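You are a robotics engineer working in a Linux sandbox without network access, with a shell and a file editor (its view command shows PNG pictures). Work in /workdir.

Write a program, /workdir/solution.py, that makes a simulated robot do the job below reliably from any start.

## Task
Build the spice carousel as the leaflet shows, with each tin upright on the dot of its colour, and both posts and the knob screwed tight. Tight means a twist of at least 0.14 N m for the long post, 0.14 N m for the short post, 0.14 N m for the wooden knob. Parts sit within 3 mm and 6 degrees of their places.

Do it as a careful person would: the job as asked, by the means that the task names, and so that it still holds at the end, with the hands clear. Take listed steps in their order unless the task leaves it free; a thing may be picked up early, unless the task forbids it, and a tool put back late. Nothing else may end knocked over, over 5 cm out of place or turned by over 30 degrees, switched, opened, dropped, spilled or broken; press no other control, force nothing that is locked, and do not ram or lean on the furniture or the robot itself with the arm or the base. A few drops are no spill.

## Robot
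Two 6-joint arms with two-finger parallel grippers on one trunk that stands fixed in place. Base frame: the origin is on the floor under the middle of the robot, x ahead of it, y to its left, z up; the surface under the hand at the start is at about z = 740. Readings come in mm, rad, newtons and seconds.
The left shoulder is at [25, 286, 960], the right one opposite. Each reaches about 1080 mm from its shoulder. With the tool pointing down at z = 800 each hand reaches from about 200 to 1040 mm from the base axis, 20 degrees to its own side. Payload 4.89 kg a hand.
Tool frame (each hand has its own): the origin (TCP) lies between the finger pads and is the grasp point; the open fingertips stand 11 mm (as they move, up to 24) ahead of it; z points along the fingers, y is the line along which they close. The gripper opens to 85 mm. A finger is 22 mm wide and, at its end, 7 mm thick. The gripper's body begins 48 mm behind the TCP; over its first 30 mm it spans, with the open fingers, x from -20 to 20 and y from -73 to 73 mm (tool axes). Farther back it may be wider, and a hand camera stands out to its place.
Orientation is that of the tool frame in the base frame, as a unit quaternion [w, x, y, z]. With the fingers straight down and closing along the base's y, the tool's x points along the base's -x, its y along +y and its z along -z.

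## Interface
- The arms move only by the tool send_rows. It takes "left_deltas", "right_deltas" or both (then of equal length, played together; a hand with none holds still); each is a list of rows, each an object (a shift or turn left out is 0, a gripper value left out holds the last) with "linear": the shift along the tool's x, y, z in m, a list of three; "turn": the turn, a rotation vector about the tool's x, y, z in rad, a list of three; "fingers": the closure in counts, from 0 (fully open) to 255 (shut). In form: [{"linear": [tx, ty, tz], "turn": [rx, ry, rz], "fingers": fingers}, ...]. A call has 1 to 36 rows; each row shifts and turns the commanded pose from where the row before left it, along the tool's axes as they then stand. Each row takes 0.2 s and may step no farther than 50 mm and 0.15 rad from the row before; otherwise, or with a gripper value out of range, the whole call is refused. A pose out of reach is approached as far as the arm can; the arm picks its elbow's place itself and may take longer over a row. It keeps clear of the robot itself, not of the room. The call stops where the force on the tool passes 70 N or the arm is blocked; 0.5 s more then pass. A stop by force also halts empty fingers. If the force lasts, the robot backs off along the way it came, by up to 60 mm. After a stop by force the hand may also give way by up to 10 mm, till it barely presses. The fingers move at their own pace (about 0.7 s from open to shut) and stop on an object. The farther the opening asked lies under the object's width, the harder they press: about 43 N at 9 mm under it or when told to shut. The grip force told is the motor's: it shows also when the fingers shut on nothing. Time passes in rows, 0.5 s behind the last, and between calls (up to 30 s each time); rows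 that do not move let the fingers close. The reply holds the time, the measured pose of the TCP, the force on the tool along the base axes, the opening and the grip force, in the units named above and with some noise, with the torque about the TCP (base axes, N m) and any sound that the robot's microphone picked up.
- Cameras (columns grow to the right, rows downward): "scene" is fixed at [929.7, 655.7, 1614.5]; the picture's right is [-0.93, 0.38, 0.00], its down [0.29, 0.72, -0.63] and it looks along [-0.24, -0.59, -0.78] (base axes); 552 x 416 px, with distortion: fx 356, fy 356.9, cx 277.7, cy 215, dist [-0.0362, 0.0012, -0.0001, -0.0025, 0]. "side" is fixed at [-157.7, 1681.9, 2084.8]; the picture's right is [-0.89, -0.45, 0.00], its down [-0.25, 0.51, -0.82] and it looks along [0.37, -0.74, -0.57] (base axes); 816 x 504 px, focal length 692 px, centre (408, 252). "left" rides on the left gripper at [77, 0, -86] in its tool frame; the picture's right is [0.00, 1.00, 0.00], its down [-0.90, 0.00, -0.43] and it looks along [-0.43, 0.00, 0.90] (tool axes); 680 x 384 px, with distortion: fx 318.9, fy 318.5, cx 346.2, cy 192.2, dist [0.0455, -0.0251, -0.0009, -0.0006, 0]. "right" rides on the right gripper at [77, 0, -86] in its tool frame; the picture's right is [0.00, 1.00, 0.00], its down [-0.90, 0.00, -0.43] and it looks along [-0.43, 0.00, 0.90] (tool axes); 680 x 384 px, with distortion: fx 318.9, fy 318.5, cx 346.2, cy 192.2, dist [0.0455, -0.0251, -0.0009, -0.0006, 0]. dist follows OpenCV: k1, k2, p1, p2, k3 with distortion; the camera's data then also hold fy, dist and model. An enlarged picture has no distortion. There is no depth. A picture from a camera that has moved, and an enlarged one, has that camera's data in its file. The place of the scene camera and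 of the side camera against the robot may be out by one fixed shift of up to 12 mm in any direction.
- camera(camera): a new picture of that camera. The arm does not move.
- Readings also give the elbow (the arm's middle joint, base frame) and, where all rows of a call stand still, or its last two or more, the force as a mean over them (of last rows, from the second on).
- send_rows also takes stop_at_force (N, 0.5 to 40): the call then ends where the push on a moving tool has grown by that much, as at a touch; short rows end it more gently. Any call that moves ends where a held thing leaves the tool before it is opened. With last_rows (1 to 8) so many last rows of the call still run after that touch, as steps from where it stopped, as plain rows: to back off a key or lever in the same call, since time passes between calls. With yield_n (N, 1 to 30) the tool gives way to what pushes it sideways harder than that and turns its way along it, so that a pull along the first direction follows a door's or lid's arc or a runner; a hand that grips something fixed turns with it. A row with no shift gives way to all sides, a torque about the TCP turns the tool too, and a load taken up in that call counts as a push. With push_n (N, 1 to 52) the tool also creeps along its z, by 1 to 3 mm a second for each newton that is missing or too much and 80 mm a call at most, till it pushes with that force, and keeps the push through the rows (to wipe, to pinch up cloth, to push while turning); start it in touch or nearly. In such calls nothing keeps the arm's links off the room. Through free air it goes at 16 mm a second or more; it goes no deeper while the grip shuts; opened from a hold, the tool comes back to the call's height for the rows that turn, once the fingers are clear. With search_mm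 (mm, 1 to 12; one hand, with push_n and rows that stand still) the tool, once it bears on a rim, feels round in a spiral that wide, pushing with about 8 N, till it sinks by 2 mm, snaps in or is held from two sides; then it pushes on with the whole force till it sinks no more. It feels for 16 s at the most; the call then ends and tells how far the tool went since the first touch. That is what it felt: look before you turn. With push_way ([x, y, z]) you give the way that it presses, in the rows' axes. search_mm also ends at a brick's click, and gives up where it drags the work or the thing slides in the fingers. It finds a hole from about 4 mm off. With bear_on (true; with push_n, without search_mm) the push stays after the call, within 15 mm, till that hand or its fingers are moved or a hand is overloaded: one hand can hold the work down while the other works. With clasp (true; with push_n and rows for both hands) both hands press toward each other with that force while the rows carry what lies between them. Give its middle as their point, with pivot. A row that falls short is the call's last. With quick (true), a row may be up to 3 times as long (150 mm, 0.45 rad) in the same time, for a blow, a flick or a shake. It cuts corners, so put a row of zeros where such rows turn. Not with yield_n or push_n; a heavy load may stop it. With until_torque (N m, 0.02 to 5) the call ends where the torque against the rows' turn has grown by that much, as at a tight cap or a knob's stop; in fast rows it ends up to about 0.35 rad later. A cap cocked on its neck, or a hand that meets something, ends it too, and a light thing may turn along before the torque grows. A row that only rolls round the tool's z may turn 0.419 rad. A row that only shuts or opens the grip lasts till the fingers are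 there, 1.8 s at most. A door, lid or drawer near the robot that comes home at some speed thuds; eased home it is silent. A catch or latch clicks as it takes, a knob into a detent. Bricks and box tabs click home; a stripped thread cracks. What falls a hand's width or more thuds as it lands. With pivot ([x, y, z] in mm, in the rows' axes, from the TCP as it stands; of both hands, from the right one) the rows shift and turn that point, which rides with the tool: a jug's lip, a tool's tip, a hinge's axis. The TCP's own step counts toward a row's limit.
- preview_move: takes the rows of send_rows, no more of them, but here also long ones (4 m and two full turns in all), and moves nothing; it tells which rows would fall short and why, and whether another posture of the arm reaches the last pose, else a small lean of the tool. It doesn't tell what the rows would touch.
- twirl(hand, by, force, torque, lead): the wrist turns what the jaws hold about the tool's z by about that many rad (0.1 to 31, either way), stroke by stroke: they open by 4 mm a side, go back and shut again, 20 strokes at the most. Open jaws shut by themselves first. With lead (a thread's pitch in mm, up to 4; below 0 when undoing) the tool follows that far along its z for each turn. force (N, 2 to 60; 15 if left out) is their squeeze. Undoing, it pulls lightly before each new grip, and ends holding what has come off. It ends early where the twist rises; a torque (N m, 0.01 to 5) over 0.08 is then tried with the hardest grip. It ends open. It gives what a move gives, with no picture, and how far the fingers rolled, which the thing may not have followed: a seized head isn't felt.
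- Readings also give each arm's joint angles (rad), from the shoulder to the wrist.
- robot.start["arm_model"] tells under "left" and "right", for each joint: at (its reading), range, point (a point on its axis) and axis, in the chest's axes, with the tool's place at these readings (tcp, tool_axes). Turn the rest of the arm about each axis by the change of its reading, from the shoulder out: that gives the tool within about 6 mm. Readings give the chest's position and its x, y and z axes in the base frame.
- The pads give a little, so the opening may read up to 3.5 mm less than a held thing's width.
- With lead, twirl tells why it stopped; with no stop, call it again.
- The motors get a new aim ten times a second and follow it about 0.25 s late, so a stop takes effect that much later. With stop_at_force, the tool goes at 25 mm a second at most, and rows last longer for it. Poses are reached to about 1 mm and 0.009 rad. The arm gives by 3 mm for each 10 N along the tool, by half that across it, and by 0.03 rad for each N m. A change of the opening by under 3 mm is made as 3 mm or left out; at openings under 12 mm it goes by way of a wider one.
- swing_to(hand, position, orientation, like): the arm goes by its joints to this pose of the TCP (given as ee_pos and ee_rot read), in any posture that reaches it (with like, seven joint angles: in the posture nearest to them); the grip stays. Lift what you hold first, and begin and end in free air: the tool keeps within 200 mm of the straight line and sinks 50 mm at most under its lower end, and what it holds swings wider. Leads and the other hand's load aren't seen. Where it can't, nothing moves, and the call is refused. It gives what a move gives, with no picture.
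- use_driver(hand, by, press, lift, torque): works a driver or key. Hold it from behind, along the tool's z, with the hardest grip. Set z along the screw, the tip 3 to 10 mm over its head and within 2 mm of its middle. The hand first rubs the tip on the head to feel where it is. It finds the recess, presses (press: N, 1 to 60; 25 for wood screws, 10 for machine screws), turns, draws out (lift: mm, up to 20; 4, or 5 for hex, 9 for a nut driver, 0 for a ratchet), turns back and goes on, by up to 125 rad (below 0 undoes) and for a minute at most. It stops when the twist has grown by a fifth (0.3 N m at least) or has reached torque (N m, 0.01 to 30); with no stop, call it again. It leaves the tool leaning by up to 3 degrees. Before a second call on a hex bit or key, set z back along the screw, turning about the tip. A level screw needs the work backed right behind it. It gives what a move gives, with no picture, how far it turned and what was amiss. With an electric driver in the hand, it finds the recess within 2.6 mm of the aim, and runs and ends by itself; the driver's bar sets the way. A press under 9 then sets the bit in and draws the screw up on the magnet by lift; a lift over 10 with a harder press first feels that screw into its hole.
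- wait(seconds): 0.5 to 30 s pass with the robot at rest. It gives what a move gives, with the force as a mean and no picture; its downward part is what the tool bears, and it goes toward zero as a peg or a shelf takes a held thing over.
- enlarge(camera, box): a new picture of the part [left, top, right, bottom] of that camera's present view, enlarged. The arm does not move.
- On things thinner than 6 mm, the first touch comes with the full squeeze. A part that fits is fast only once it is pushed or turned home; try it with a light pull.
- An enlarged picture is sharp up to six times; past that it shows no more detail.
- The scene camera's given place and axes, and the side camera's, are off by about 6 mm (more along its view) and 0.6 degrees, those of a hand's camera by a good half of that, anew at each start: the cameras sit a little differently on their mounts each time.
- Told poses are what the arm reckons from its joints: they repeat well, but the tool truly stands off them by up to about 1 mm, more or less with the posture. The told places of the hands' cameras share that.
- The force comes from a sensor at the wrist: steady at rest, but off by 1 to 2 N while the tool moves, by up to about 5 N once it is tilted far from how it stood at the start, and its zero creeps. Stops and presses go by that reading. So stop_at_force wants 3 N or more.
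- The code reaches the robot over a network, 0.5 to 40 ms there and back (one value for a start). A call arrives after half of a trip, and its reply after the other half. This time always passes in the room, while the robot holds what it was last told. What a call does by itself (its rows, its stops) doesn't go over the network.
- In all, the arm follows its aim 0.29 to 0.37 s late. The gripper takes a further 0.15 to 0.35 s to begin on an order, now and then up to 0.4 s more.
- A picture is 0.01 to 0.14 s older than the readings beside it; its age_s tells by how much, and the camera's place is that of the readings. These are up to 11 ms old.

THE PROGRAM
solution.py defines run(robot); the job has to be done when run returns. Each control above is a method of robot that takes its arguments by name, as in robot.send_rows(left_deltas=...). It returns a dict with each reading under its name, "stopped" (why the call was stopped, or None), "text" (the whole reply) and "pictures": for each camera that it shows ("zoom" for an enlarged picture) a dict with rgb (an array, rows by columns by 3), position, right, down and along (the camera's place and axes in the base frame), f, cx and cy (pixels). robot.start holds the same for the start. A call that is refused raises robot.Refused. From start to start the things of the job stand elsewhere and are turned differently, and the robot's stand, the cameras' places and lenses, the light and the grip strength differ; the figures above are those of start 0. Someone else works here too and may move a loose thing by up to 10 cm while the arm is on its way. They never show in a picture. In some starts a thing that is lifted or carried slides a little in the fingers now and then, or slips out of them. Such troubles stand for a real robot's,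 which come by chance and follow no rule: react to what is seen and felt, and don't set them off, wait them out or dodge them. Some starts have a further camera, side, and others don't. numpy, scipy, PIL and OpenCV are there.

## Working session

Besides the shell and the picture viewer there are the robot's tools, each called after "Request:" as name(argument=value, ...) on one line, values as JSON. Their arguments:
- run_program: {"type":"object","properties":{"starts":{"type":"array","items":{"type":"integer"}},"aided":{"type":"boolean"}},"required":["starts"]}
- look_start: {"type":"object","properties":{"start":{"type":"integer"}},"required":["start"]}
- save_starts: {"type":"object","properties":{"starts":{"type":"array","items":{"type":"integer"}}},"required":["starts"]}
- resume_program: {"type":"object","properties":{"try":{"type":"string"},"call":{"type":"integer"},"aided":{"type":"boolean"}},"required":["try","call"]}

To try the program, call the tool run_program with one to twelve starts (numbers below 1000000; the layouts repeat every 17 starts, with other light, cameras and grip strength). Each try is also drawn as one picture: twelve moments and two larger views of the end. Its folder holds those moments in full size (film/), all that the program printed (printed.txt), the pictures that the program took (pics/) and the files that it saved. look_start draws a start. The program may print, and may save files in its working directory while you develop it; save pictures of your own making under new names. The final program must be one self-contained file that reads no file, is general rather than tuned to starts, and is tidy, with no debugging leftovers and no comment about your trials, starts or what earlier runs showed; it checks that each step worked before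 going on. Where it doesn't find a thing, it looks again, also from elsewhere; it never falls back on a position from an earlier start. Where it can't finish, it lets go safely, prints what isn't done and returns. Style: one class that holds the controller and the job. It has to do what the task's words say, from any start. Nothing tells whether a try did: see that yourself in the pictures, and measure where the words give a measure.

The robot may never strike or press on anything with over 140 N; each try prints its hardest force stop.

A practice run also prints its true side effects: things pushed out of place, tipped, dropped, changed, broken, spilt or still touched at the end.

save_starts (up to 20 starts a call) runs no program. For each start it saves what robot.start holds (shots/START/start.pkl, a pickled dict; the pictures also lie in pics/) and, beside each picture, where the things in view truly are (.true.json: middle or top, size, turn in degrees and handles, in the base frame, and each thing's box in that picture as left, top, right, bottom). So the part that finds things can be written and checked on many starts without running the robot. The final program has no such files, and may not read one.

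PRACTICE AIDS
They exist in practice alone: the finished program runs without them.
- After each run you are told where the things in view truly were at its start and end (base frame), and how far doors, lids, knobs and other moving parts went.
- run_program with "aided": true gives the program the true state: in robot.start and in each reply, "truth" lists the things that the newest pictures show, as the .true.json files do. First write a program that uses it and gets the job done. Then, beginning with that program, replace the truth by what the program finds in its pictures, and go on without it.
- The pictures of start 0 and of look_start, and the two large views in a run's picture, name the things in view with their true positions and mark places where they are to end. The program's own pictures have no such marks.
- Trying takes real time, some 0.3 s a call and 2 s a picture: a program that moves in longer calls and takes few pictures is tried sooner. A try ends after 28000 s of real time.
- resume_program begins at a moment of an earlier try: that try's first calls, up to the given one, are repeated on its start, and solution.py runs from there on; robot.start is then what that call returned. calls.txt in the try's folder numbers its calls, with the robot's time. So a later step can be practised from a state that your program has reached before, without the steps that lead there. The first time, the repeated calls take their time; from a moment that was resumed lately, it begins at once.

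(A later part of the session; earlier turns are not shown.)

```bash
cd /workdir && sed -n 700,1300p solution.py
```

```text
        seen = in_sight(view, points.reshape(-1, 3), ()).reshape(points.shape[:2]) & (rgb.max(-1) > 0.35)
        brown += seen * np.clip((rgb[..., 0] - rgb[..., 2]) / (rgb[..., 0] + rgb[..., 2] + 0.3), 0, 0.2)
        known += seen
    brown, known = (brown / np.maximum(known, 1)).astype(np.float32), (known > 0).astype(np.float32)
    grid = np.stack(np.meshgrid(*[cell * np.arange(-60, 61)] * 2, [0], indexing='ij'), -1)[:, :, 0]
    turns, kinds, scores = turn(yaws(range(-9, 10, 3))), ('carrier board', 'tin board'), []
    for kind, rot in product(kinds, turns):
        out = np.max(np.abs(grid @ rot)[..., :2] - np.array(SHAPES[kind].size) / 2, -1)
        means = []
        for band in ((out < -2) & (out > -16), (out > 2) & (out < 16)):
            total, share = (cv2.filter2D(image, -1, band / band.sum(), borderType=cv2.BORDER_CONSTANT)
                            for image in (brown, known))
            means.append(total / np.maximum(share, 0.6))
        scores.append(means[0] - means[1])
    scores, points = np.reshape(scores, (2, len(turns), -1)), points.reshape(-1, 3)
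    first = points[scores.max((0, 1)).argmax()]
    near = np.linalg.norm(points - first, axis=1) < 280
    pairings = [scores * np.array(sides)[:, None] for sides in ((near, ~near), (~near, near))]
    scores = max(pairings, key=lambda pairing: pairing.max((1, 2)).sum())
    boards = []
    for kind, score in zip(kinds, scores):
        yaw, at = np.unravel_index(score.argmax(), score.shape)
        if score.max() > 0.04:
            boards.append(Record(kind=kind, pose=frame(turns[yaw], points[at] - BOARD_HEIGHT * Z)))
    return boards


def shade(views, points, normals, blockers):
    """The usual colour of these surface points against the table's."""
    samples = [np.zeros((0, 3))]
    for view in views:
        seen = in_sight(view, points, blockers) & (np.sum(unit(camera(view)[:3, 3] - points) * normals, 1) > 0.7)
        if seen.any():
            samples.append(sample(view.rgb, project(view, points[seen])[0]) / view.white)
    samples = np.concatenate(samples)
    return np.median(samples, 0) if len(samples) > 3 else np.full(3, np.nan)


def tin_shade(tin, views, others):
    """The colour of a tin where it faces upward, clear of its label."""
    rim = circle(0, 1, 16)[0]
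    points = apply(tin.pose, np.vstack([22 * rim + 11 * Z, 22 * rim + 59 * Z, 12 * rim, 12 * rim + 70 * Z]))
    normals = np.vstack([rim, rim, 0 * rim - Z, 0 * rim + Z]) @ tin.pose[:3, :3].T
    up = normals[:, 2] > 0.6
    return shade(views, points[up], normals[up], drums(without(others, tin)))


def colour_gap(seen, colour):
    """How unlike a shade is to one of the tins' colours; brightness counts for little."""
    ratio = np.log((seen + 0.08) / (np.array(TINTS[colour]) + 0.08))
    return np.nan_to_num(np.linalg.norm(ratio - 0.5 * ratio.mean(-1, keepdims=True), axis=-1), nan=0.5)


def spare_colours(known):
    return [colour for colour in TINTS if all(part.name != colour for part in known)]


def fits_colours(tin, views, known):
    """Whether a tin has one of the colours that the known parts leave over."""
    return any(colour_gap(tin_shade(tin, views, known), colour) < 0.4 for colour in spare_colours(known))


def tin_names(tins, views, known):
    """The colours of some tins, out of those that the known parts leave over."""
    colours = spare_colours(known)
    shades = [tin_shade(tin, views, known + tins) for tin in tins]
    gaps = np.reshape([[colour_gap(seen, colour) for colour in colours] for seen in shades], (len(tins), len(colours)))
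    return [colours[index] for index in linear_sum_assignment(gaps)[1]]


def dot_gaps(carrier, tins, views, above):
    """For each pocket of a carrier: how unlike its dot, or the tin in it, is to the colour that belongs there."""
    gaps, filled = [], [tin.name for tin in tins]
    for colour, centre in zip(SHAPES[carrier.kind].colours, apply(carrier.pose, pockets(carrier.kind))):
        points = circle(centre + length('tin') * (colour in filled) * Z, 8, 8)[0]
        gaps.append(colour_gap(shade(views, points, Z, drums(tins + above)), colour))
    return np.array(gaps)


def carry(parts, move):
    for part in parts:
        part.pose = move @ part.pose


def about(pose, by):
    """The move that turns things by an angle about the z axis of a pose."""
    return pose @ frame(turn(by * Z), 0 * Z) @ np.linalg.inv(pose)


def match_dots(carrier, tins, views, above):
    """Turns a carrier with its tins by whole pockets till the colours are where the views show them."""
    count, gaps = len(pockets(carrier.kind)), []
    move = about(carrier.pose, 2 * np.pi / count)
    for _ in range(count):
        gaps.append(np.sum(dot_gaps(carrier, tins, views, above)))
        carry([carrier, *tins], move)
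    carry([carrier, *tins], np.linalg.matrix_power(move, int(np.argmin(gaps))))


def levelled(part):
    """A part's pose with its axis set vertical."""
    axis = part.pose[:3, 2]
    return variations(part, 0 * Z, rotvec(swing(axis, np.sign(axis[2]) * Z)))[0]


def tidied(part):
    """A loose part's pose, levelled if it stands; a ring's top is the face that is turned to the robot's chest."""
    if part.kind == 'ring' and part.pose[:3, 2] @ (1000 * Z - middle(part)) < 0:
        part = reversed_part(part)
    return levelled(part) if abs(part.pose[2, 2]) > 0.998 else part.pose


def extent(kind):
    """The radius of a ball round a part's middle that holds it with room to spare."""
    return np.hypot(girth(kind), length(kind) / 2) + 15


def centred(kind, pose):
    """A part's pose in the tool frame once the fingers have set it square and midway between them."""
    part, axis = Record(kind=kind, pose=pose), pose[:3, 2]
    square = unit(axis * (Y if abs(axis[1]) > 0.7 else X + Z))
    part.pose = variations(part, 0 * Z, rotvec(swing(axis, square)))[0]
    return shifted(part.pose, -middle(part) * Y)


def seat_of(name, mate, height):
    """The pose in which a part belongs: on its dot, or so high on its mate's axis."""
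    at = pockets(mate.kind)[SHAPES[mate.kind].colours.index(name)] * [1, 1, 0] if name in TINTS else 0 * Z
    return frame(np.eye(3), apply(mate.pose, at) + height * Z)


def label_side(tin, views, others):
    """1 if a tin's label lies toward the end taken for its top, as it should, -1 if toward the other, 0 if unseen."""
    axis, heights = tin.pose[:3, 2], np.arange(-20, 20.1, 0.5)
    arc, marks = np.arange(-1.1, 1.1, 0.025)[:, None, None], np.zeros(len(heights))
    for view in views:
        ray = camera(view)[:3, 3] - middle(tin)
        if abs(unit(ray) @ axis) < 0.65:
            side = unit(np.cross(axis, ray))
            out = np.cos(arc) * np.cross(side, axis) + np.sin(arc) * side
            points = middle(tin) + heights[:, None] * axis + 21.6 * out
            seen = in_sight(view, points.reshape(-1, 3), drums(others)).reshape(points.shape[:2]).all(1)
            skin = np.log(sample(view.rgb, project(view, points)[0]).mean(2) + 10)
            marks += np.sum(np.abs(skin - cv2.GaussianBlur(skin, (0, 0), 2))[seen] > 0.05, 0) * (np.abs(heights) < 14.5)
    lead = marks @ heights / (marks.sum() + 300)
    return np.sign(lead) * (abs(lead) > 1.1)


def title(name):
    return name + ' tin' if name in TINTS else name


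# The arms, the hands and their room

def arm_geometry(model, chest):
    """Link lengths and offsets of an arm from its joint axes."""
    point, across, along = np.array(model['point']), np.array(model['axis'][1]), np.array(model['tool_axes'])[2]
    hand = (np.array(model['tcp']) - point[5]) @ along
    wrist = np.array(model['tcp']) - hand * along
    upper, fore, knuckle = (np.linalg.norm(np.cross(link, across))
                            for link in (point[3] - point[1], point[4] - point[3], wrist - point[4]))
    return Record(base=point[0] + chest, hand=hand, side=(wrist - point[0]) @ across,
                  upper=upper, fore=fore, knuckle=knuckle)


def wrist_axes(arm, position, along):
    """The wrist's middle, the common axis of the arm's bending joints and the axis of the last but one joint."""
    wrist = position - arm.hand * along
    offset = wrist - arm.base
    radius = np.maximum(np.hypot(offset[..., 0], offset[..., 1]), abs(arm.side) + 1)
    heading = np.arctan2(offset[..., 1], offset[..., 0]) - np.arcsin(arm.side / radius)
    across = np.stack([-np.sin(heading), np.cos(heading), 0 * heading], -1)
    return wrist, across, unit(np.cross(along, across))


def posture(arm, tools):
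    """For tool poses: the reach left, the margin (about in mm) to any limit, the wrist's roll, points on the links."""
    x, along = tools[..., :3, 0], tools[..., :3, 2]
    wrist, across, outward = wrist_axes(arm, tools[..., :3, 3], along)
    knuckle = wrist - arm.knuckle * outward
    tip = knuckle - arm.side * across
    span = np.linalg.norm(tip - arm.base, axis=-1, keepdims=True)
    stride = (arm.upper ** 2 - arm.fore ** 2 + span ** 2) / (2 * span)
    ahead = (tip - arm.base) / span
    elbow = arm.base + stride * ahead + np.sqrt(np.maximum(arm.upper ** 2 - stride ** 2, 0)) * np.cross(ahead, across)
    roll = np.arctan2(np.sum(np.cross(x, outward) * along, -1), -np.sum(outward * x, -1))
    joints = np.stack([wrist, knuckle, tip]) - arm.base
    trunk = joints[..., 0] - 70 - np.clip(-20 - joints[..., 2], 0, 60) * 3
    other_arm = np.linalg.norm(joints[..., :2] - [40, -1.7 * arm.base[1]], axis=-1) - 265
    limits = [arm.upper + arm.fore - 10 - span[..., 0], np.sum(joints[2] * np.cross(across, Z), -1) - 140,
              100 * (ROLL_LIMIT - np.abs(roll)), 300 * (0.9 - np.abs(np.sum(along * across, -1))), *trunk, *other_arm]
    links = [wrist, knuckle, tip] + [tip + share * (elbow - tip) for share in (0.18, 0.36, 0.54, 0.75, 1.0)]
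    return Record(reach=limits[0], spare=np.min(limits, 0), roll=roll, links=np.stack(links, -2))


def tool_pose(arm, position, along, roll):
    """Tool poses from their positions, their pointing directions and the wrist's roll."""
    outward = wrist_axes(arm, position, along)[2]
    roll = np.asarray(roll)[..., None]
    x = -outward * np.cos(roll) - np.cross(along, outward) * np.sin(roll)
    return frame(np.stack([x, np.cross(along, x), along + 0 * x], -1), position)


def leg(arm, start, end, step):
    """Poses from start to end in a straight line that begins and ends gently and keeps the wrist within its range."""
    rolls = posture(arm, np.array([start, end])).roll
    bend = rotvec(swing(start[:3, 2], end[:3, 2]))
    shift = end[:3, 3] - start[:3, 3]
    size = max(np.linalg.norm(shift) / step, (abs(rolls[1] - rolls[0]) + np.linalg.norm(bend)) / 0.11)
    for _ in range(6):
        ramp = np.arange(int(size) + 3) + 1
        pace = np.minimum(np.minimum(ramp, ramp[::-1]), 3) if size > 1.5 else np.ones(int(size) + 1)
        share = np.append(0, np.cumsum(pace) / pace.sum())
        poses = tool_pose(arm, start[:3, 3] + share[:, None] * shift,
                          turn(share[:, None] * bend) @ start[:3, 2], rolls[0] + share * (rolls[1] - rolls[0]))
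        sharpest = np.linalg.norm(rotvec(np.swapaxes(poses[:-1, :3, :3], 1, 2) @ poses[1:, :3, :3]), axis=1).max()
        if sharpest < 0.135:
            break
        size = (size + 1) * min(sharpest / 0.12, 1.5)
    return poses[1:]


def hand_spheres(width, tip):
    """Spheres (rows of middle and radius) in the tool frame that trace the fingers, the gripper and its camera."""
    rows = []
    for side in (-1, 1):
        for back, thick in ((0, 7), (4, 9.5), (9, 11.5), (16, 12.5), (26, 13), (37, 14)):
            rows += [(x, side * (width / 2 + y), tip - back, 0)
                     for x in np.linspace(-11, 11, 5 if back < 10 else 3) for y in (0, thick)]
        outer = 60 + width * 0.15
        for y, z in ((width / 2 + 9, tip - 48), (width / 2 + 23, tip - 56), ((width / 2 + 13 + outer) / 2, tip - 74),
                     (outer - 9, -78), (width / 4 + 12, -52), (36, -85)):
            rows += [(x, side * y, z, 10) for x in (-8, 8)]
    rows += [(x, y, -58, 10) for x in (-9, 9) for y in (-12, 0, 12)] + [(0, 0, -85, 24)]
    rows += [(20 * np.cos(a), 20 * np.sin(a), -120, 20) for a in np.arange(8) * np.pi / 4]
    rows += [(0, 0, z, 42) for z in (-150, -190)]
    rows += [(-46, y, z, 14) for y in (-9, 9) for z in (-102, -124)]
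    rows += [(85, y, -105, 22) for y in (-8, 8)] + [(55, 0, -125, 12)]
    return np.array(rows, float)


def box_distance(points, low, high):
    out = np.maximum(low - points, points - high)
    return np.linalg.norm(np.maximum(out, 0), axis=-1) + np.minimum(out.max(-1), 0)


def ground_distance(fixtures, level, points):
    """The distance of points from the table and the boards."""
    distance = points[..., 2] - level
    for board in fixtures:
        if 'board' in board.kind:
            half = np.array([*SHAPES[board.kind].size, 2 * BOARD_HEIGHT]) / 2
            distance = np.minimum(distance, box_distance(apply(np.linalg.inv(board.pose), points), -half, half))
    return distance


def thing_distance(fixtures, rows, points, most=80.0):
    """The distance of points from cylinders, from the pegs, from the leaflet and from the wall behind it."""
    distance = np.full(points.shape[:-1], most)
    for fixture in fixtures:
        if fixture.kind == 'tin board':
            rows = np.vstack([rows] + [[*at, *Z, 13, 3.5] for at in apply(fixture.pose, PEGS)])
        if fixture.kind == 'leaflet':
            local, (slope, wide) = apply(np.linalg.inv(fixture.pose), points), SHAPES['leaflet'].size
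            top = slope * LEAFLET_SLOPE
            outside = [local @ np.cross(LEAFLET_SLOPE, Y), np.abs(local[..., 1]) - wide / 2, local[..., 2] - top[2]]
            distance = np.minimum(distance, np.minimum(np.max(outside, 0), top[0] + WALL_GAP - local[..., 0]) - 2)
    flat = points.reshape(-1, 3)
    reach = rows[:, 6:7] + rows[:, 7:] + most
    rows = rows[np.all((rows[:, :3] > flat.min(0) - reach) & (rows[:, :3] < flat.max(0) + reach), axis=1)]
    if len(rows):
        distance = np.minimum(distance, drum_distance(rows, points).min(-1))
    return distance


@lru_cache(None)
def grips(kind):
    """The ways of holding a part, as tool poses in its frame, the best first: across its axis, or by its two ends."""
    hold, options = HOLDS[kind], []
    leans = (0, 15, 30, 45, 60, 72, 90, 120, 135) if kind in ROLLING else (0, 15)
    for lean, (i, height), (j, bite) in product(leans, enumerate(hold.heights), enumerate(hold.bites)):
        for sign in (1, -1) if lean else (1,):
            rot = turn(np.radians(sign * lean) * Y) @ DOWN
            if lean > 30 or i == 0:
                pose = frame(rot, height * Z + (bite - fingertip(hold.width)) * rot[:, 2])
                cost = min(lean, 45) / 30 + 0.4 * abs(i - (lean > 30)) + 0.5 * j
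                options.append(Record(pose=pose, width=hold.width, lean=lean, cost=cost))
    if kind in ROLLING and length(kind) < 75:
        for side, bite in product((1, -1), (7, 4)):
            rot = np.column_stack([side * Y, side * Z, X])
< truncated lines 291-346 >
... 1):
            if self.call('send_rows', **self.rows(hand, chunk), **options)['stopped']:
                return self.now['stopped']

    def reaches(self, hand, poses):
        """Whether the robot itself holds a way to be in reach."""
        some = poses[::-(len(poses) // 36 + 1)][::-1]
        return 'fall short' not in self.call('preview_move', **self.rows(hand, some))['text']

    def mishaps(self, tools):
        """For each tool pose: how often something went wrong near it during this step."""
        between = np.linalg.inv(np.reshape(self.failures, (-1, 1, 4, 4))) @ tools
        alike = np.trace(between[..., :3, :3], axis1=2, axis2=3) > 2.95
        return np.sum(alike & (np.linalg.norm(between[..., :3, 3], axis=2) < 70), axis=0)

    def set_fingers(self, hand, width):
        counts = int(np.clip(round(255 * (1 - width / 85)), 0, 255))
        self.call('send_rows', **{hand + '_deltas': [{'fingers': counts}, {}, {}]})

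    def settle(self, hand, goal):
        """Takes out what is left between the tool and its goal."""
        for _ in range(3):
            miss = np.linalg.inv(self.tool(hand)) @ goal
            if np.linalg.norm(miss[:3, 3]) < 0.25 and np.linalg.norm(rotvec(miss[:3, :3])) < 0.003:
                return
            self.send(hand, leg(self.arms[hand], self.tool(hand), goal, 10), still=2)

    def clearance(self, hand, tools, balls, rows, spare=0):
        """For each tool pose: the room round the arm and round spheres on the tool; -inf if out of reach."""
        pose = posture(self.arms[hand], tools)
        room = np.full(len(tools), -np.inf)
        for chunk in np.array_split(np.flatnonzero(pose.spare > spare), len(tools) // 16 + 1):
            if len(chunk):
                points, links = apply(tools[chunk], balls[:, :3]), pose.links[chunk]
                near = np.minimum(thing_distance(self.fixtures, rows, points),
                                  ground_distance(self.fixtures, self.level, points) * 3) - balls[:, 3]
                far = np.minimum(thing_distance(self.fixtures, rows, links), links[..., 2] - self.level - BOARD_HEIGHT)
                room[chunk] = np.minimum(near.min(1), np.where(far < 80, far - 66, 80).min(1))
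        return room

    def body(self, hand):
        """Spheres round the hand and what it holds."""
        balls = hand_spheres(self.width(hand), fingertip(self.width(hand)))
        if self.load:
            held = spheres(self.load.part)
            balls = np.vstack([balls, np.column_stack([apply(self.load.pose, held[:, :3]), held[:, 3]])])
        return balls

    def obstacles(self, *skipped):
        return drums(without(self.parts, *skipped, self.load and self.load.part))

    def loose_parts(self):
        return without(self.parts, *self.built)

    def climb(self, hand, pose, height):
        """The corners of the way from a pose up to a height: straight up as far as the arm reaches, then inward."""
        arm = self.arms[hand]
        column = shifted(pose, np.outer(np.linspace(max(height - pose[2, 3], 0), 0, 30), Z))
        row = shifted(column[0], np.outer(np.arange(0, 300, 5), unit((arm.base - pose[:3, 3]) * [1, 1, 0])))
        in_reach = [np.append(posture(arm, poses[:-1]).reach > 0, True) for poses in (column, row)]
        return [pose, column[in_reach[0].argmax()], row[in_reach[1].argmax()]]

    def route(self, hand, goal):
        """The lowest clear way to a pose: up, across and down; a narrow one only if there is no wide one."""
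        arm, start, balls, rows = self.arms[hand], self.tool(hand), self.body(hand), self.obstacles()
        pace, spare = 28 if self.load else 40, min(posture(arm, start).spare, 0) - 5
        first, last = np.minimum(self.clearance(hand, np.array([start, goal]), balls, rows, spare) - 1, 8)
        far = np.linalg.norm((goal - start)[:2, 3]) > 70
        for caution, height in product((1, 0.5), np.arange(min(start[2, 3], goal[2, 3]), self.level + 520, 25)):
            corners = self.climb(hand, start, height) + self.climb(hand, goal, height)[::-1]
            legs = {i: leg(arm, corners[i], corners[i + 1], pace if i == 2 else 20) for i in (2, 0, 1, 3, 4)
                    if i == 2 or not np.allclose(corners[i], corners[i + 1])}
            if far and apply(legs[2], balls[:, :3])[..., 2].min() < self.level + 95:
                continue
            needs = np.array([first, first, 20 if far else min(first, last), last, last])
            needs = np.minimum(needs, caution * needs)
            if all(self.clearance(hand, legs[i], balls, rows, spare).min() > needs[i] for i in legs):
                way = np.concatenate([legs[i] for i in sorted(legs)])
                if self.reaches(hand, way):
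                    return way
        self.failures.append(goal)
        raise Trouble(f'the {hand} hand has no clear way')

    def travel(self, hand, goal):
        """Brings a hand to a pose, after the other one has made room."""
        if self.busy not in (None, hand):
            self.park(self.busy)
        self.busy = hand
        stopped = self.send(hand, self.route(hand, goal), still=2)
        if stopped or np.linalg.norm((self.tool(hand) - goal)[:3] * [100, 100, 100, 1]) > 8:
            self.failures.append(goal)
            raise Trouble(f'the {hand} hand did not arrive: {stopped}')

    def open_at(self, hand, pose):
        """Brings a hand to a pose in free air and opens it, so that its camera sees past the fingers."""
        self.travel(hand, pose)
        if self.width(hand) < 80 and not self.load:
            self.set_fingers(hand, 85)

    def roomy(self, hand, poses, room):
        """Which tool poses leave so much room round the hand, as it is and open."""
        balls = np.vstack([self.body(hand), hand_spheres(85, fingertip(85))])
        return (self.clearance(hand, poses, balls, self.obstacles()) > room) & (self.mishaps(poses) == 0)

    def park(self, hand):
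        """Draws a hand back to its own side, from where its camera watches the carousel."""
        base = self.arms[hand].base
        pose = frame(DOWN, [base[0] + 340, base[1] * 1.3, self.level + 420])
        if self.built:
            foot = middle(self.built[0])
            ray = foot - pose[:3, 3] - 70 * Z
            pose = self.eye_pose(hand, foot, bearing(ray), angle(ray, -Z), np.linalg.norm(ray))
        self.open_at(hand, pose)
        self.busy = None

    # Looking

    def picture(self, hand, target=None, radius=None):
        """A view from the hand's camera: the whole picture, or enlarged to a ball round a target."""
        lens, tool = self.lenses[hand], self.tool(hand)
        box = [0, 0, *lens.size]
        if target is not None:
            pixel, depth = project(lens, apply(lens.tool @ np.linalg.inv(tool), target))
            half = np.minimum(max(lens.f * radius / depth, lens.size[1] / 10) * lens.size / lens.size[1], lens.size / 2)
            pixel = np.clip(pixel, half, lens.size - half)
            box = [*np.ceil(pixel - half), *np.floor(pixel + half)]
        picture = self.call('enlarge', camera=hand, box=[int(side) for side in box])['pictures']['zoom']
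        view = make_view(picture, tool, self.width(hand), self.mounts[hand])
        # The camera is fixed to the gripper, so its place is reckoned from the tool's; then the two always agree.
        view.told[:3, 3] = (tool @ np.linalg.inv(lens.tool @ self.offsets[hand]) @ lens.told)[:3, 3]
        view.white = lens.white = view.white if target is None else lens.white
        return view

    def eye_pose(self, hand, target, azimuth, zenith, distance):
        """The tool pose from which the camera looks at a target, toward an azimuth and so far off the vertical."""
        lens = np.linalg.inv(self.lenses[hand].tool) @ self.lenses[hand].told
        rot = turn(azimuth * Z) @ turn((angle(lens[:3, 2], Z) - zenith) * Y) @ DOWN
        return frame(rot, target - rot @ (lens[:3, 3] + distance * lens[:3, 2]))

    def look(self, hand, target, azimuth, zenith, distance):
        """A list with the view of a target, as near to the one asked (angles in degrees) as the arm can take it."""
        asked = np.radians(azimuth), np.radians(zenith), distance
        easiest = bearing(target - self.arms[hand].base), np.radians(zenith + 28), 1.2 * distance
        poses = np.array([self.eye_pose(hand, target, *way) for way in np.linspace(asked, easiest, 11)])
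        clear = self.roomy(hand, poses, 35)
        if not clear.any():
            return []
        self.open_at(hand, poses[np.argmax(clear)])
        return [self.picture(hand)]

    def find_fixtures(self):
        """Finds the boards from high above, then the leaflet behind them."""
        views = []
        for reach in (660, 800):
            for hand in HANDS:
                target = np.array([reach, self.arms[hand].base[1] * 0.7, self.level])
                views += self.look(hand, target, 0, reach / 8 - 68, 550)
            boards = find_boards(views, (200, 1250, -850, 850), self.level)
            if len(boards) == 2:
                break
        else:
            raise Trouble('the two boards are not in sight')
        for board in boards:
            search(board, views, variations(board, lattice(X, Y, (24, 24), 4), yaws((-2, 0, 2))), 3)
        fit(boards, views, (6, 4, 3), FLAT)
        between = np.mean([apply(board.pose, SHAPES[board.kind].size[0] / 2 * X) for board in boards], 0)
        leaflet = Record(kind='leaflet', pose=frame(boards[0].pose[:3, :3], between))
        views = sum((self.look(hand, between + 120 * Z + side * 100 * Y, -side * 25, 48, 500)
                     for hand, side in (('left', 1), ('right', -1))), [])
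        search(leaflet, views, variations(leaflet, lattice(X, Y, (100, 130), 5), yaws(range(-4, 5, 2))), 4)
        fit([leaflet], views, (8, 5, 3), FLAT)
        self.fixtures = boards + [leaflet]

    def tour(self):
        """Views of the table all round both boards; each tour takes them from other sides."""
        views, aside = [], (0, 35, -35)[self.tours % 3]
        self.tours += 1
        for hand, board in zip(HANDS, sorted(self.fixtures[:2], key=lambda board: board.pose[1, 3])):
            inward = -np.sign(self.arms[hand].base[1])
            for x, y, azimuth, zenith, distance in TOUR:
                target = apply(board.pose, (x, inward * y, 0))
                views += self.look(hand, target, inward * azimuth + aside, zenith, distance)
        return views

    def find_table(self, views):
        """Calibrates the cameras on the boards, sets the leaflet right and finds the four edges of the table."""
        boards, leaflet = self.fixtures[:2], self.fixtures[2]
        self.calibrate(views, boards, (9, 6, 4, 3, 2, 2), FLAT)
        search(leaflet, views, variations(leaflet, lattice(X, Y, (14, 14), 2), yaws(range(-4, 5))), 1.5)
        fit([leaflet], views, (2, 1.5), (4, 4, 0.1, 1e-4, 1e-4, 0.02))
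        centre, edges = np.mean([board.pose[:3, 3] for board in boards], 0), []
        for quarter, near in enumerate((240, 480, 220, 480)):
            edge = Record(kind='table edge', pose=frame(boards[0].pose[:3, :3] @ turn(quarter * np.pi / 2 * Z), centre))
            shifts = np.outer(np.arange(near, near + 320, 2), edge.pose[:3, 0])
            search(edge, views, variations(edge, shifts, yaws(range(-3, 4))), 2, self.fixtures)
            edges.append(edge)
        self.fixtures += edges

    def spots(self, step, margin):
        """A grid of points on the table and the boards, so far from the table's edges and the leaflet."""
        spots = np.mean([board.pose[:3, 3] for board in self.fixtures[:2]], 0) + lattice(X, Y, (550, 800), step)
        spots[:, 2] = ground_height(self.fixtures, spots)
        inside = np.min([(edge.pose[:3, 3] - spots) @ edge.pose[:3, 0] for edge in self.fixtures[3:]], 0)
        return spots[(inside > margin) & (thing_distance(self.fixtures[2:], drums([]), spots) > min(margin, 75))]

    def calibrate(self, views, things, spans, leeway):
        """Corrects each hand camera's mount so that its views agree about these things."""
        for hand in HANDS:
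            own = [view for view in views if view.mount is self.mounts[hand]]
            fit(things, own, spans, leeway, others=things, mount=self.mounts[hand])

    def find_fingers(self, views):
        """Measures where each hand's fingers are against its told tool point."""
        for hand in HANDS:
            shifts = []
            for view in views:
                if view.mount is self.mounts[hand]:
                    fingers = Record(kind='fingers', pose=view.tool)
                    unmasked = Record(**{**vars(view), 'tool': np.eye(4)})
                    fit([fingers], [unmasked], (4, 3, 2, 1.5, 1, 0.7), (4, 4, 4, 1e-4, 1e-4, 1e-4))
                    shifts.append(apply(np.linalg.inv(view.tool), fingers.pose[:3, 3]))
            self.offsets[hand] = shifted(self.offsets[hand], np.clip(np.median(shifts, 0), -2.5, 2.5))

    def detect(self, kind, count, views, known):
        """The best few parts of a kind that the views show beside the known ones."""
        found = guesses(kind, views, self.spots(6, 3), known, self.fixtures, count + 4)
        found = [part for part in found if part.score > 0.7 * found[min(count, len(found)) - 1].score]
        for part in found:
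            home_in(part, views, known, self.fixtures, (2.5, 2, 1.5, 1.2))
            part.score += likeness(kind, views, part.pose[None], 1.5, known + self.fixtures)[0]
        if self.built and kind == 'tin':
            found = [tin for tin in found if fits_colours(tin, views, known)]
        if self.built and sum(part.score > 0.9 for part in found) < count:
            below = known + [part for part in without(self.parts, *known) if part.kind != kind]
            more = fallen(kind, views, self.spots(6 if is_round(kind) else 9, 3), below, self.fixtures)
            found += [part for part in more if kind != 'tin' or fits_colours(part, views, known)]
        kept = []
        for part in sorted(found, key=lambda part: -part.score):
            if not any(clashes(part, other) for other in known + kept):
                kept.append(part)
        return [part for part in kept[:count] if part.score > (0.55 if kind == 'tin' else 0.35)]

    def survey(self):
        """Looks over the whole table for the carousel as far as it is built, and for each part that has gone."""
        if not self.fixtures:
            self.find_fixtures()
        views, first = self.tour(), len(self.fixtures) == 3
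        if first:
            self.find_table(views)
        if self.built:
            self.find_built(views)
        known = self.built + [part for part in self.loose_parts() if self.has_stayed(part, views)]
        for kind, count in STOCK.items():
            missing = count - sum(part.kind == kind for part in known)
            found = self.detect(kind, missing, views, known) if missing else []
            if first and kind == 'tin':
```

```bash
cd /workdir && sed -n 1300,1620p solution.py
```

```text
            if first and kind == 'tin':
                self.calibrate(views, known + found, (2, 1.5, 1.2, 1), (2, 2, 1, 0.02, 0.02, 0.05))
                fit(self.fixtures[:2], views, (5, 3, 2), FLAT, others=known + found)
                self.find_fingers(views)
            for part, name in zip(found, tin_names(found, views, known) if kind == 'tin' else [kind] * count):
                part.name, part.seen_by = name, None
                if not is_round(kind):
                    match_dots(part, [], views, [])
            known += found
        if self.built:
            self.unread |= {part.name for part in without(known, *self.parts) if part.kind == 'tin'}
        self.parts = known
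        for part in self.loose_parts():
            part.pose = tidied(part)
            if part.kind == 'foot' and not self.built:
                part.mate, part.step, part.sure = None, None, True
                self.built.append(part)
        if not self.built:
            raise Trouble('the foot is not in sight')
        self.park(HANDS[0])

    def find_built(self, views):
        """Finds the carousel as far as it is built, and which tins of its top tier are still in place."""
        mates = [part for part in self.built if not is_round(part.kind)] or self.built[:1]
        for mate in mates:
            self.find_mate(mate, views, 130 if mate is mates[0] else 0)
            self.measure_mate(mate, views, (3, 2, 1.2))
        for part in self.built:
            part.seen_by = None
        self.find_strays(mates[-1], views)

    def reopen(self, part):
        """Counts a fitted part as loose again, and its step as still to be done."""
        self.built = without(self.built, part)
        self.todo = sorted({*self.todo, part.step}, key=STEPS.index)

    def find_strays(self, carrier, views):
        """The tins that have left their dots on a carrier."""
        group = self.group(carrier)
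        strays = [tin for tin in group[1:]
                  if self.shown(tin, views) > 60 and agreement([tin], views, self.parts, 1.2) < 0.25]
        if agreement(without(group, *strays), views, self.parts, 1.2) < 0.35:
            return []
        for tin in strays:
            self.reopen(tin)
        return strays

    def shown(self, part, views):
        """How many of a part's edge points the views should show."""
        return sum(len(edges_of(part, view, self.parts).points) for view in views)

    def has_stayed(self, part, views):
        """Whether the views show a loose part where it was."""
        others, part.seen_by = without(self.parts, part), None
        fit([part], views, (2.5, 2, 1.5, 1.2), (2, 2, 1, 0.03, 0.03, 0.03), others=others)
        if part.kind == 'tin' and colour_gap(tin_shade(part, views, others), part.name) > 0.4:
            return False
        return agreement([part], views, others, 1.2) > 0.35

    def viewpoints(self, hand, part):
        """Two tool poses from which the camera sees much of a part, and from well apart; none if there is no room."""
        distance = 150 + girth(part.kind) + length(part.kind) / 3
        ways = product(np.arange(12) * np.pi / 6, np.radians((26, 42, 55)), (distance, distance + 70))
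        poses = np.array([self.eye_pose(hand, middle(part), *way) for way in ways])
        poses = poses[self.roomy(hand, poses, 22)]
        if len(poses) < 2:
            return []
        lens = np.linalg.inv(self.lenses[hand].tool) @ self.lenses[hand].told
        eyes, worth = apply(poses, lens[:3, 3]), []
        for pose, eye in zip(poses, eyes):
            probes = outline(part, eye)[2]
            probes = probes[~drums_hide(drums([part]), probes, eye)]
            hidden = drums_hide(self.obstacles(part), probes, eye).mean()
            worth.append(-hidden - np.linalg.norm(eye - middle(part)) / 700 - 0.3 * angle(pose[:3, 2], -Z))
        rolls = posture(self.arms[hand], np.concatenate([poses, [self.tool(hand)]])).roll
        rays = eyes - middle(part)
        pairs = (np.add.outer(worth, worth) + 1.5 * np.minimum(angle(rays[:, None], rays), 0.75)
                 - 0.04 * (np.abs(np.subtract.outer(rolls[:-1], rolls[:-1])) + np.abs(rolls[:-1] - rolls[-1])[:, None]))
        return poses[list(np.unravel_index(pairs.argmax(), pairs.shape))]

    def close_views(self, hand, part, whole=False):
        """Enlarged views of a part from two sides, each after a whole view if that is asked."""
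        views = []
        for pose in self.viewpoints(hand, part):
            self.open_at(hand, pose)
            views += [self.picture(hand)] if whole else []
            views.append(self.picture(hand, middle(part), extent(part.kind)))
        if not views:
            raise Trouble(f'the {hand} hand cannot look at the {part.kind}')
        return views

    def inspect(self, hand, part):
        """Measures a loose part from close by, and makes sure that its neighbours are where they were."""
        views = self.close_views(hand, part, whole=True)
        whole, near = views[::2], views[1::2]
        others = without(self.parts, part)
        spans = (2, 1.5, 1, 0.7, 0.5)
        spots = self.spots(5, 3)
        spots = spots[np.linalg.norm((spots - middle(part))[:, :2], axis=1) < 25]
        tries = [Record(kind=part.kind, pose=part.pose)]
        fit(tries, near, (3, *spans), (3, 3, 2, 0.05, 0.05, 0.05), others=others)
        tries[0].score = agreement(tries, near, others, spans[-1])
        if part.kind in ROLLING and (part.pose[2, 2] < 0.8 or tries[0].score < 0.4):
            for guess in guesses(part.kind, near, spots, others, self.fixtures, 2):
                home_in(guess, near, others, self.fixtures, spans)
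                tries.append(guess)
        best = max(tries, key=lambda attempt: attempt.score)
        if best.score < 0.33 or part.kind == 'tin' and colour_gap(tin_shade(best, near, others), part.name) > 0.5:
            raise Trouble(f'the {title(part.name)} is not where it was seen', part)
        flipped = part.kind == 'tin' and best.pose[:3, 2] @ part.pose[:3, 2] < 0
        part.pose, part.seen_by = (reversed_part(best) if flipped else best).pose, hand
        if part.kind == 'tin' and (part.pose[2, 2] < 0.8 or part.name in self.unread):
            self.find_lid(hand, part, near, others)
        part.pose = tidied(part)
        for other in without(others, *self.built):
            if other.kind not in SCREWED and np.linalg.norm(middle(other) - middle(part)) < 160:
                if self.shown(other, whole) > 80 and agreement([other], whole, self.parts, 2.5) < 0.25:
                    raise Trouble(f'the {title(other.name)} has been moved', other)

    def find_lid(self, hand, tin, views, others):
        """Tells a tin's top by its label; if that is hidden while it lies, it is sought all round once it stands."""
        side, ahead = label_side(tin, views, others), bearing(middle(tin) - self.arms[hand].base)
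        for aside in np.radians((90, -90, 0, 180, 45, -45)) if abs(tin.pose[2, 2]) > 0.8 else ():
            poses = np.array([self.eye_pose(hand, middle(tin), ahead + aside, 1.0, far) for far in (210, 280)])
            poses = poses[self.roomy(hand, poses, 22)]
            if len(poses) and not side:
                self.open_at(hand, poses[0])
                views, copy = [self.picture(hand, middle(tin), extent('tin'))], Record(kind='tin', pose=tin.pose)
                fit([copy], views, (2, 1.5, 1, 0.7), (1.5, 1.5, 1.5, 0.005, 0.005, 0.005), others=others)
                side = label_side(copy, views, others)
        self.unread = self.unread - {tin.name} if side else self.unread | {tin.name}
        if side < 0:
            tin.pose = reversed_part(tin).pose

    def group(self, mate):
        """A carrier or the foot, and the tins that have been measured on it."""
        return [mate] + [part for part in self.built if part.mate is mate and part.sure and part.kind == 'tin']

    def find_mate(self, mate, views, reach):
        """Finds roughly how far the foot or a carrier has been shifted, within a reach, and how far it has turned."""
        above = [part for part in self.built if part.pose[2, 3] > mate.pose[2, 3] + 100]
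        count, others = len(pockets(mate.kind)), self.loose_parts() + above if reach < 20 else []
        tins = [part for part in self.built if part.mate is mate and part.kind == 'tin']
        turns = np.arange(-np.pi / count, np.pi / count, 0.06 if reach > 20 else 0.03) if count else [0]
        shifts = lattice(X, Y, (reach, reach), 5 if reach > 20 else 3)
        moves = variations(mate, shifts, np.outer(turns, Z)) @ np.linalg.inv(mate.pose)
        scores = sum(likeness(part.kind, views, moves @ part.pose, 2.5, others) * (3 if part is mate else 1)
                     for part in [mate, *tins])
        before = mate.pose
        carry([mate, *tins], moves[np.argmax(scores)])
        carry(without(self.built, mate, *tins), frame(np.eye(3), (mate.pose - before)[:3, 3]))
        if count:
            match_dots(mate, tins, views, above)

    def measure_mate(self, mate, views, spans, leeway=3):
        """Measures the foot or a carrier, moves all that is built along with it, and tells how well the views agree."""
        group, before = self.group(mate), mate.pose
        tilt = leeway / 250 if any(part.mate is mate and part.kind == 'tin' for part in self.built) else 1e-4
        fit(group, views, spans, (leeway, leeway, leeway / 2, tilt, tilt, leeway / 60), others=self.parts, joined=True)
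        carry(without(self.built, *group), frame(np.eye(3), (mate.pose - before)[:3, 3]))
        return agreement(group, views, self.parts, spans[-1])

    # Planning

    def best_spin(self, hand, pose, grip, lift, gaps, rows):
        """The best tool pose and opening for a grip turned about the axis of a part that rests at this pose."""
        if abs(pose[2, 2]) < 0.999:
            side = unit(np.cross(Z, pose[:3, 2]))
            pose = frame(np.column_stack([np.cross(side, pose[:3, 2]), side, pose[:3, 2]]), pose[:3, 3])
        tools = pose @ frame(turn(np.outer(np.arange(40) * np.pi / 20, Z)), 0 * Z) @ grip.pose
        tools = tools[(tools[:, 2, 2] < -0.2) & (np.abs(tools[:, 2, 1]) < 0.35)]
        paths = shifted(tools[:, None], np.outer(np.linspace(0, lift, int(lift / 14) + 2), Z))
        arm = posture(self.arms[hand], paths)
        reached = np.all((arm.spare > 0) & (np.abs(arm.roll) < ROLL_LIMIT - 0.2), axis=1)
        tools, paths, best = tools[reached], paths[reached], Record(cost=np.inf)
        if not len(tools):
            return best
        strain = (0.15 * np.abs(arm.roll[reached, 0]) + np.clip(1 - arm.spare[reached].min(1) / 25, 0, 1)
                  + 1.5 * angle(tools[:, :3, 2], -Z) ** 2 + 5 * np.abs(tools[:, 2, 1]) + 5 * self.mishaps(tools))
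        for opening in np.unique(np.minimum(grip.width + np.array(gaps), 85)):
            balls = hand_spheres(opening, fingertip(grip.width))
            room = self.clearance(hand, paths.reshape(-1, 4, 4), balls, rows).reshape(len(tools), -1).min(1)
            room = np.clip(room, 1, 25)
            costs = np.where(room > 1.5, strain + 12 / room + 10 / room ** 2 + 12 / (opening - grip.width), np.inf)
            if costs.min() < best.cost:
                best = Record(cost=costs.min(), tool=tools[costs.argmin()], opening=opening, room=room[costs.argmin()])
        return best

    def taking(self, hand, part, grip, pose):
        """How a hand takes a part that rests at this pose."""
        rows = drums([Record(kind=part.kind, pose=pose)])
        rows = np.vstack([self.obstacles(part), rows[(rows[:, 7] > 25) | (rows[:, 7] < 7)]])
        return self.best_spin(hand, pose, grip, 35, (18, 11, 6), rows)

    def leaving(self, hand, part, grip, goal, lift):
        """How a hand sets a part down at a goal and lets go."""
        gaps = (7,) if part.kind == 'small carrier' else (14, 8)
        return self.best_spin(hand, goal, grip, lift, gaps, self.obstacles(part))

    def rests(self, part):
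        """Upright poses of a part on free level spots, well apart, each with a cost for distance and narrowness."""
        radius, berth = girth(part.kind), 1 if part.kind in ROLLING else 0.3
        spots = self.spots(20, radius + 60 * berth)
        around = ground_height(self.fixtures, spots[:, None] + circle(0, min(radius + 12, 0.6 * radius + 21), 12)[0])
        room = thing_distance(self.fixtures, self.obstacles(part), spots + 12 * Z, radius + 60.0) - radius
        free = np.all(np.abs(around - spots[:, 2:]) < 1, axis=1) & (room > 25 * berth)
        free &= np.linalg.norm((spots - middle(self.built[0]))[:, :2], axis=1) > radius + 110 + 40 * berth
        costs = np.linalg.norm((spots - middle(part))[:, :2], axis=1) / 400 + np.clip(60 - room, 0, None) / 15
        chosen = []
        for index in sorted(np.flatnonzero(free), key=costs.__getitem__):
            if all(np.linalg.norm(spots[index] - pose[:3, 3]) > 70 for _, pose in chosen):
                chosen.append((costs[index], frame(np.eye(3), spots[index])))
        return chosen[:40]

    def layings(self, hand, part, stops):
        """Poses of a part that is laid down on these spots with its top toward the arm, each with its cost."""
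        laid = []
        for (cost, pose), aside in product(stops if part.kind in ROLLING else (), (0, -0.8, 0.8)):
            poses = shifted(lying(part.kind, bearing(self.arms[hand].base - pose[:3, 3]) + aside), pose[None, :3, 3])
            laid.append((cost + abs(aside), rested(part.kind, poses, self.fixtures)[0]))
        return laid

    def stopovers(self, part, seat, lift):
        """The best few free spots from which a part can go on to its seat, each with the cost of that."""
        ways = [(grip.cost + self.leaving(hand, part, grip, seat, lift).cost, hand, grip)
                for hand, grip in product(HANDS, grips(part.kind)) if grip.lean <= HOLDS[part.kind].lean]
        ways = [min((way for way in ways if way[1] == hand), key=lambda way: way[0]) for hand in HANDS]
        ways = [way for way in ways if np.isfinite(way[0])]
        if not ways:
            raise Trouble(f'no hand can bring the {title(part.name)} to its place')
        stops = [(cost + min(onward + self.taking(hand, part, grip, pose).cost for onward, hand, grip in ways), pose)
                 for cost, pose in self.rests(part)]
        return sorted((stop for stop in stops if np.isfinite(stop[0])), key=lambda stop: stop[0])[:10]

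    def plan(self, part, seat, moves):
        """The next move of a part after so many: to a seat, else upright to a free spot, else laid down there."""
        hold, best = HOLDS[part.kind], Record(cost=np.inf)
        stops = self.rests(part)[:10] if seat is None else self.stopovers(part, seat, hold.entry + 14)
        fit_to_seat = seat is not None and (part.pose[2, 2] > 0.8 or part.name not in self.unread)
        for grip, hand in product(grips(part.kind), HANDS):
            if grip.cost + 3 > best.cost:
                break
            take = self.taking(hand, part, grip, part.pose)
            goals = [(0, seat, hold.entry + 14)] if grip.lean <= hold.lean and fit_to_seat else []
            goals += [(2.5 + 2 * moves + cost, pose, 30) for cost, pose in stops]
            laid = self.layings(hand, part, stops[:4]) if grip.lean > 30 else []
            goals += [(11.5 + 4 * moves + cost, pose, 30) for cost, pose in laid]
            for extra, goal, height in goals:
                cost = grip.cost + take.cost + extra + 0.7 * (hand != (part.seen_by or self.busy))
                if cost + 1.3 < best.cost:
                    cost += self.leaving(hand, part, grip, goal, height).cost
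                    if cost < best.cost:
                        best = Record(cost=cost, part=part, hand=hand, grip=grip, take=take, goal=goal)
        return best

    def next_move(self, part, seat, moves):
        """A move of the part or, if it is hemmed in, one that takes a neighbour away."""
        for others, reach in ((self.loose_parts(), 110), ([tin for tin in self.built if tin.kind == 'tin'], 70)):
            for other in sorted(others, key=lambda other: np.linalg.norm(middle(other) - middle(part))):
                if np.linalg.norm(middle(other) - middle(part)) < reach + girth(other.kind):
                    move = self.plan(other, seat if other is part else None, moves)
                    if np.isfinite(move.cost):
                        move.direct = move.goal is seat
                        return move
        raise Trouble(f'no hand can take the {title(part.name)} where it is')

    # Handling

    def glide(self, hand, goal, step, **options):
        """Moves a tool in a straight line and tells why that was stopped, if it was."""
        return self.send(hand, leg(self.arms[hand], self.tool(hand), goal, step), still=2, **options)

    def rise(self, hand, by):
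        """Lifts a hand straight up, unless something holds it back."""
        tool = self.tool(hand)
        return self.glide(hand, self.climb(hand, tool, tool[2, 3] + by)[-1], 5, stop_at_force=25)

    def grasps(self, hand, width):
        return abs(self.width(hand) + 1.5 - width) < 3.5

    def reach_for(self, hand, part, take):
        """Brings the open fingers down round a part, after a last look at it."""
        self.set_fingers(hand, take.opening)
        self.travel(hand, shifted(take.tool, 35 * Z))
        view = self.picture(hand, middle(part), extent(part.kind))
        if agreement([part], [view], self.parts, 1.5) < 0.3:
            raise Trouble(f'the {title(part.name)} has been moved', part)
        if self.glide(hand, take.tool, 3, stop_at_force=5):
            self.failures.append(take.tool)
            raise Trouble(f'the fingers met something at the {title(part.name)}', part)
        self.settle(hand, take.tool)

    def pick(self, move):
        """Takes a part and lifts it clear."""
        part, hand, width = move.part, move.hand, move.grip.width
        self.reach_for(hand, part, move.take)
        self.set_fingers(hand, width - SQUEEZE)
        part.seen_by = None
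        if not self.grasps(hand, width):
            self.set_fingers(hand, move.take.opening)
            self.failures.append(move.take.tool)
            raise Trouble(f'the fingers did not close on the {title(part.name)}', part)
        if any(part is other for other in self.built):
            self.reopen(part)
        held = centred(part.kind, np.linalg.inv(self.tool(hand)) @ part.pose)
        self.load = Record(part=part, hand=hand, width=width, pose=held, origin=part.pose)
        self.rise(hand, 35)
        if not self.grasps(hand, width):
            raise Trouble(f'the {title(part.name)} has slipped out of the fingers')

    def measure_load(self):
        """Measures how the part sits in the fingers."""
        load = self.load
        hand, part, tool = load.hand, load.part, self.tool(load.hand)
        part.pose = tool @ load.pose
        if not self.grasps(hand, load.width):
            raise Trouble(f'the {title(part.name)} has slipped out of the fingers')
        view = self.picture(hand, middle(part), extent(part.kind))
        x, y, z = tool[:3, :3].T
        slid = variations(part, lattice(x, z, (14, 18), 1.5), np.outer(np.arange(-5, 6) * 0.05, y))
        tries = [Record(kind=part.kind, pose=part.pose)]
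```

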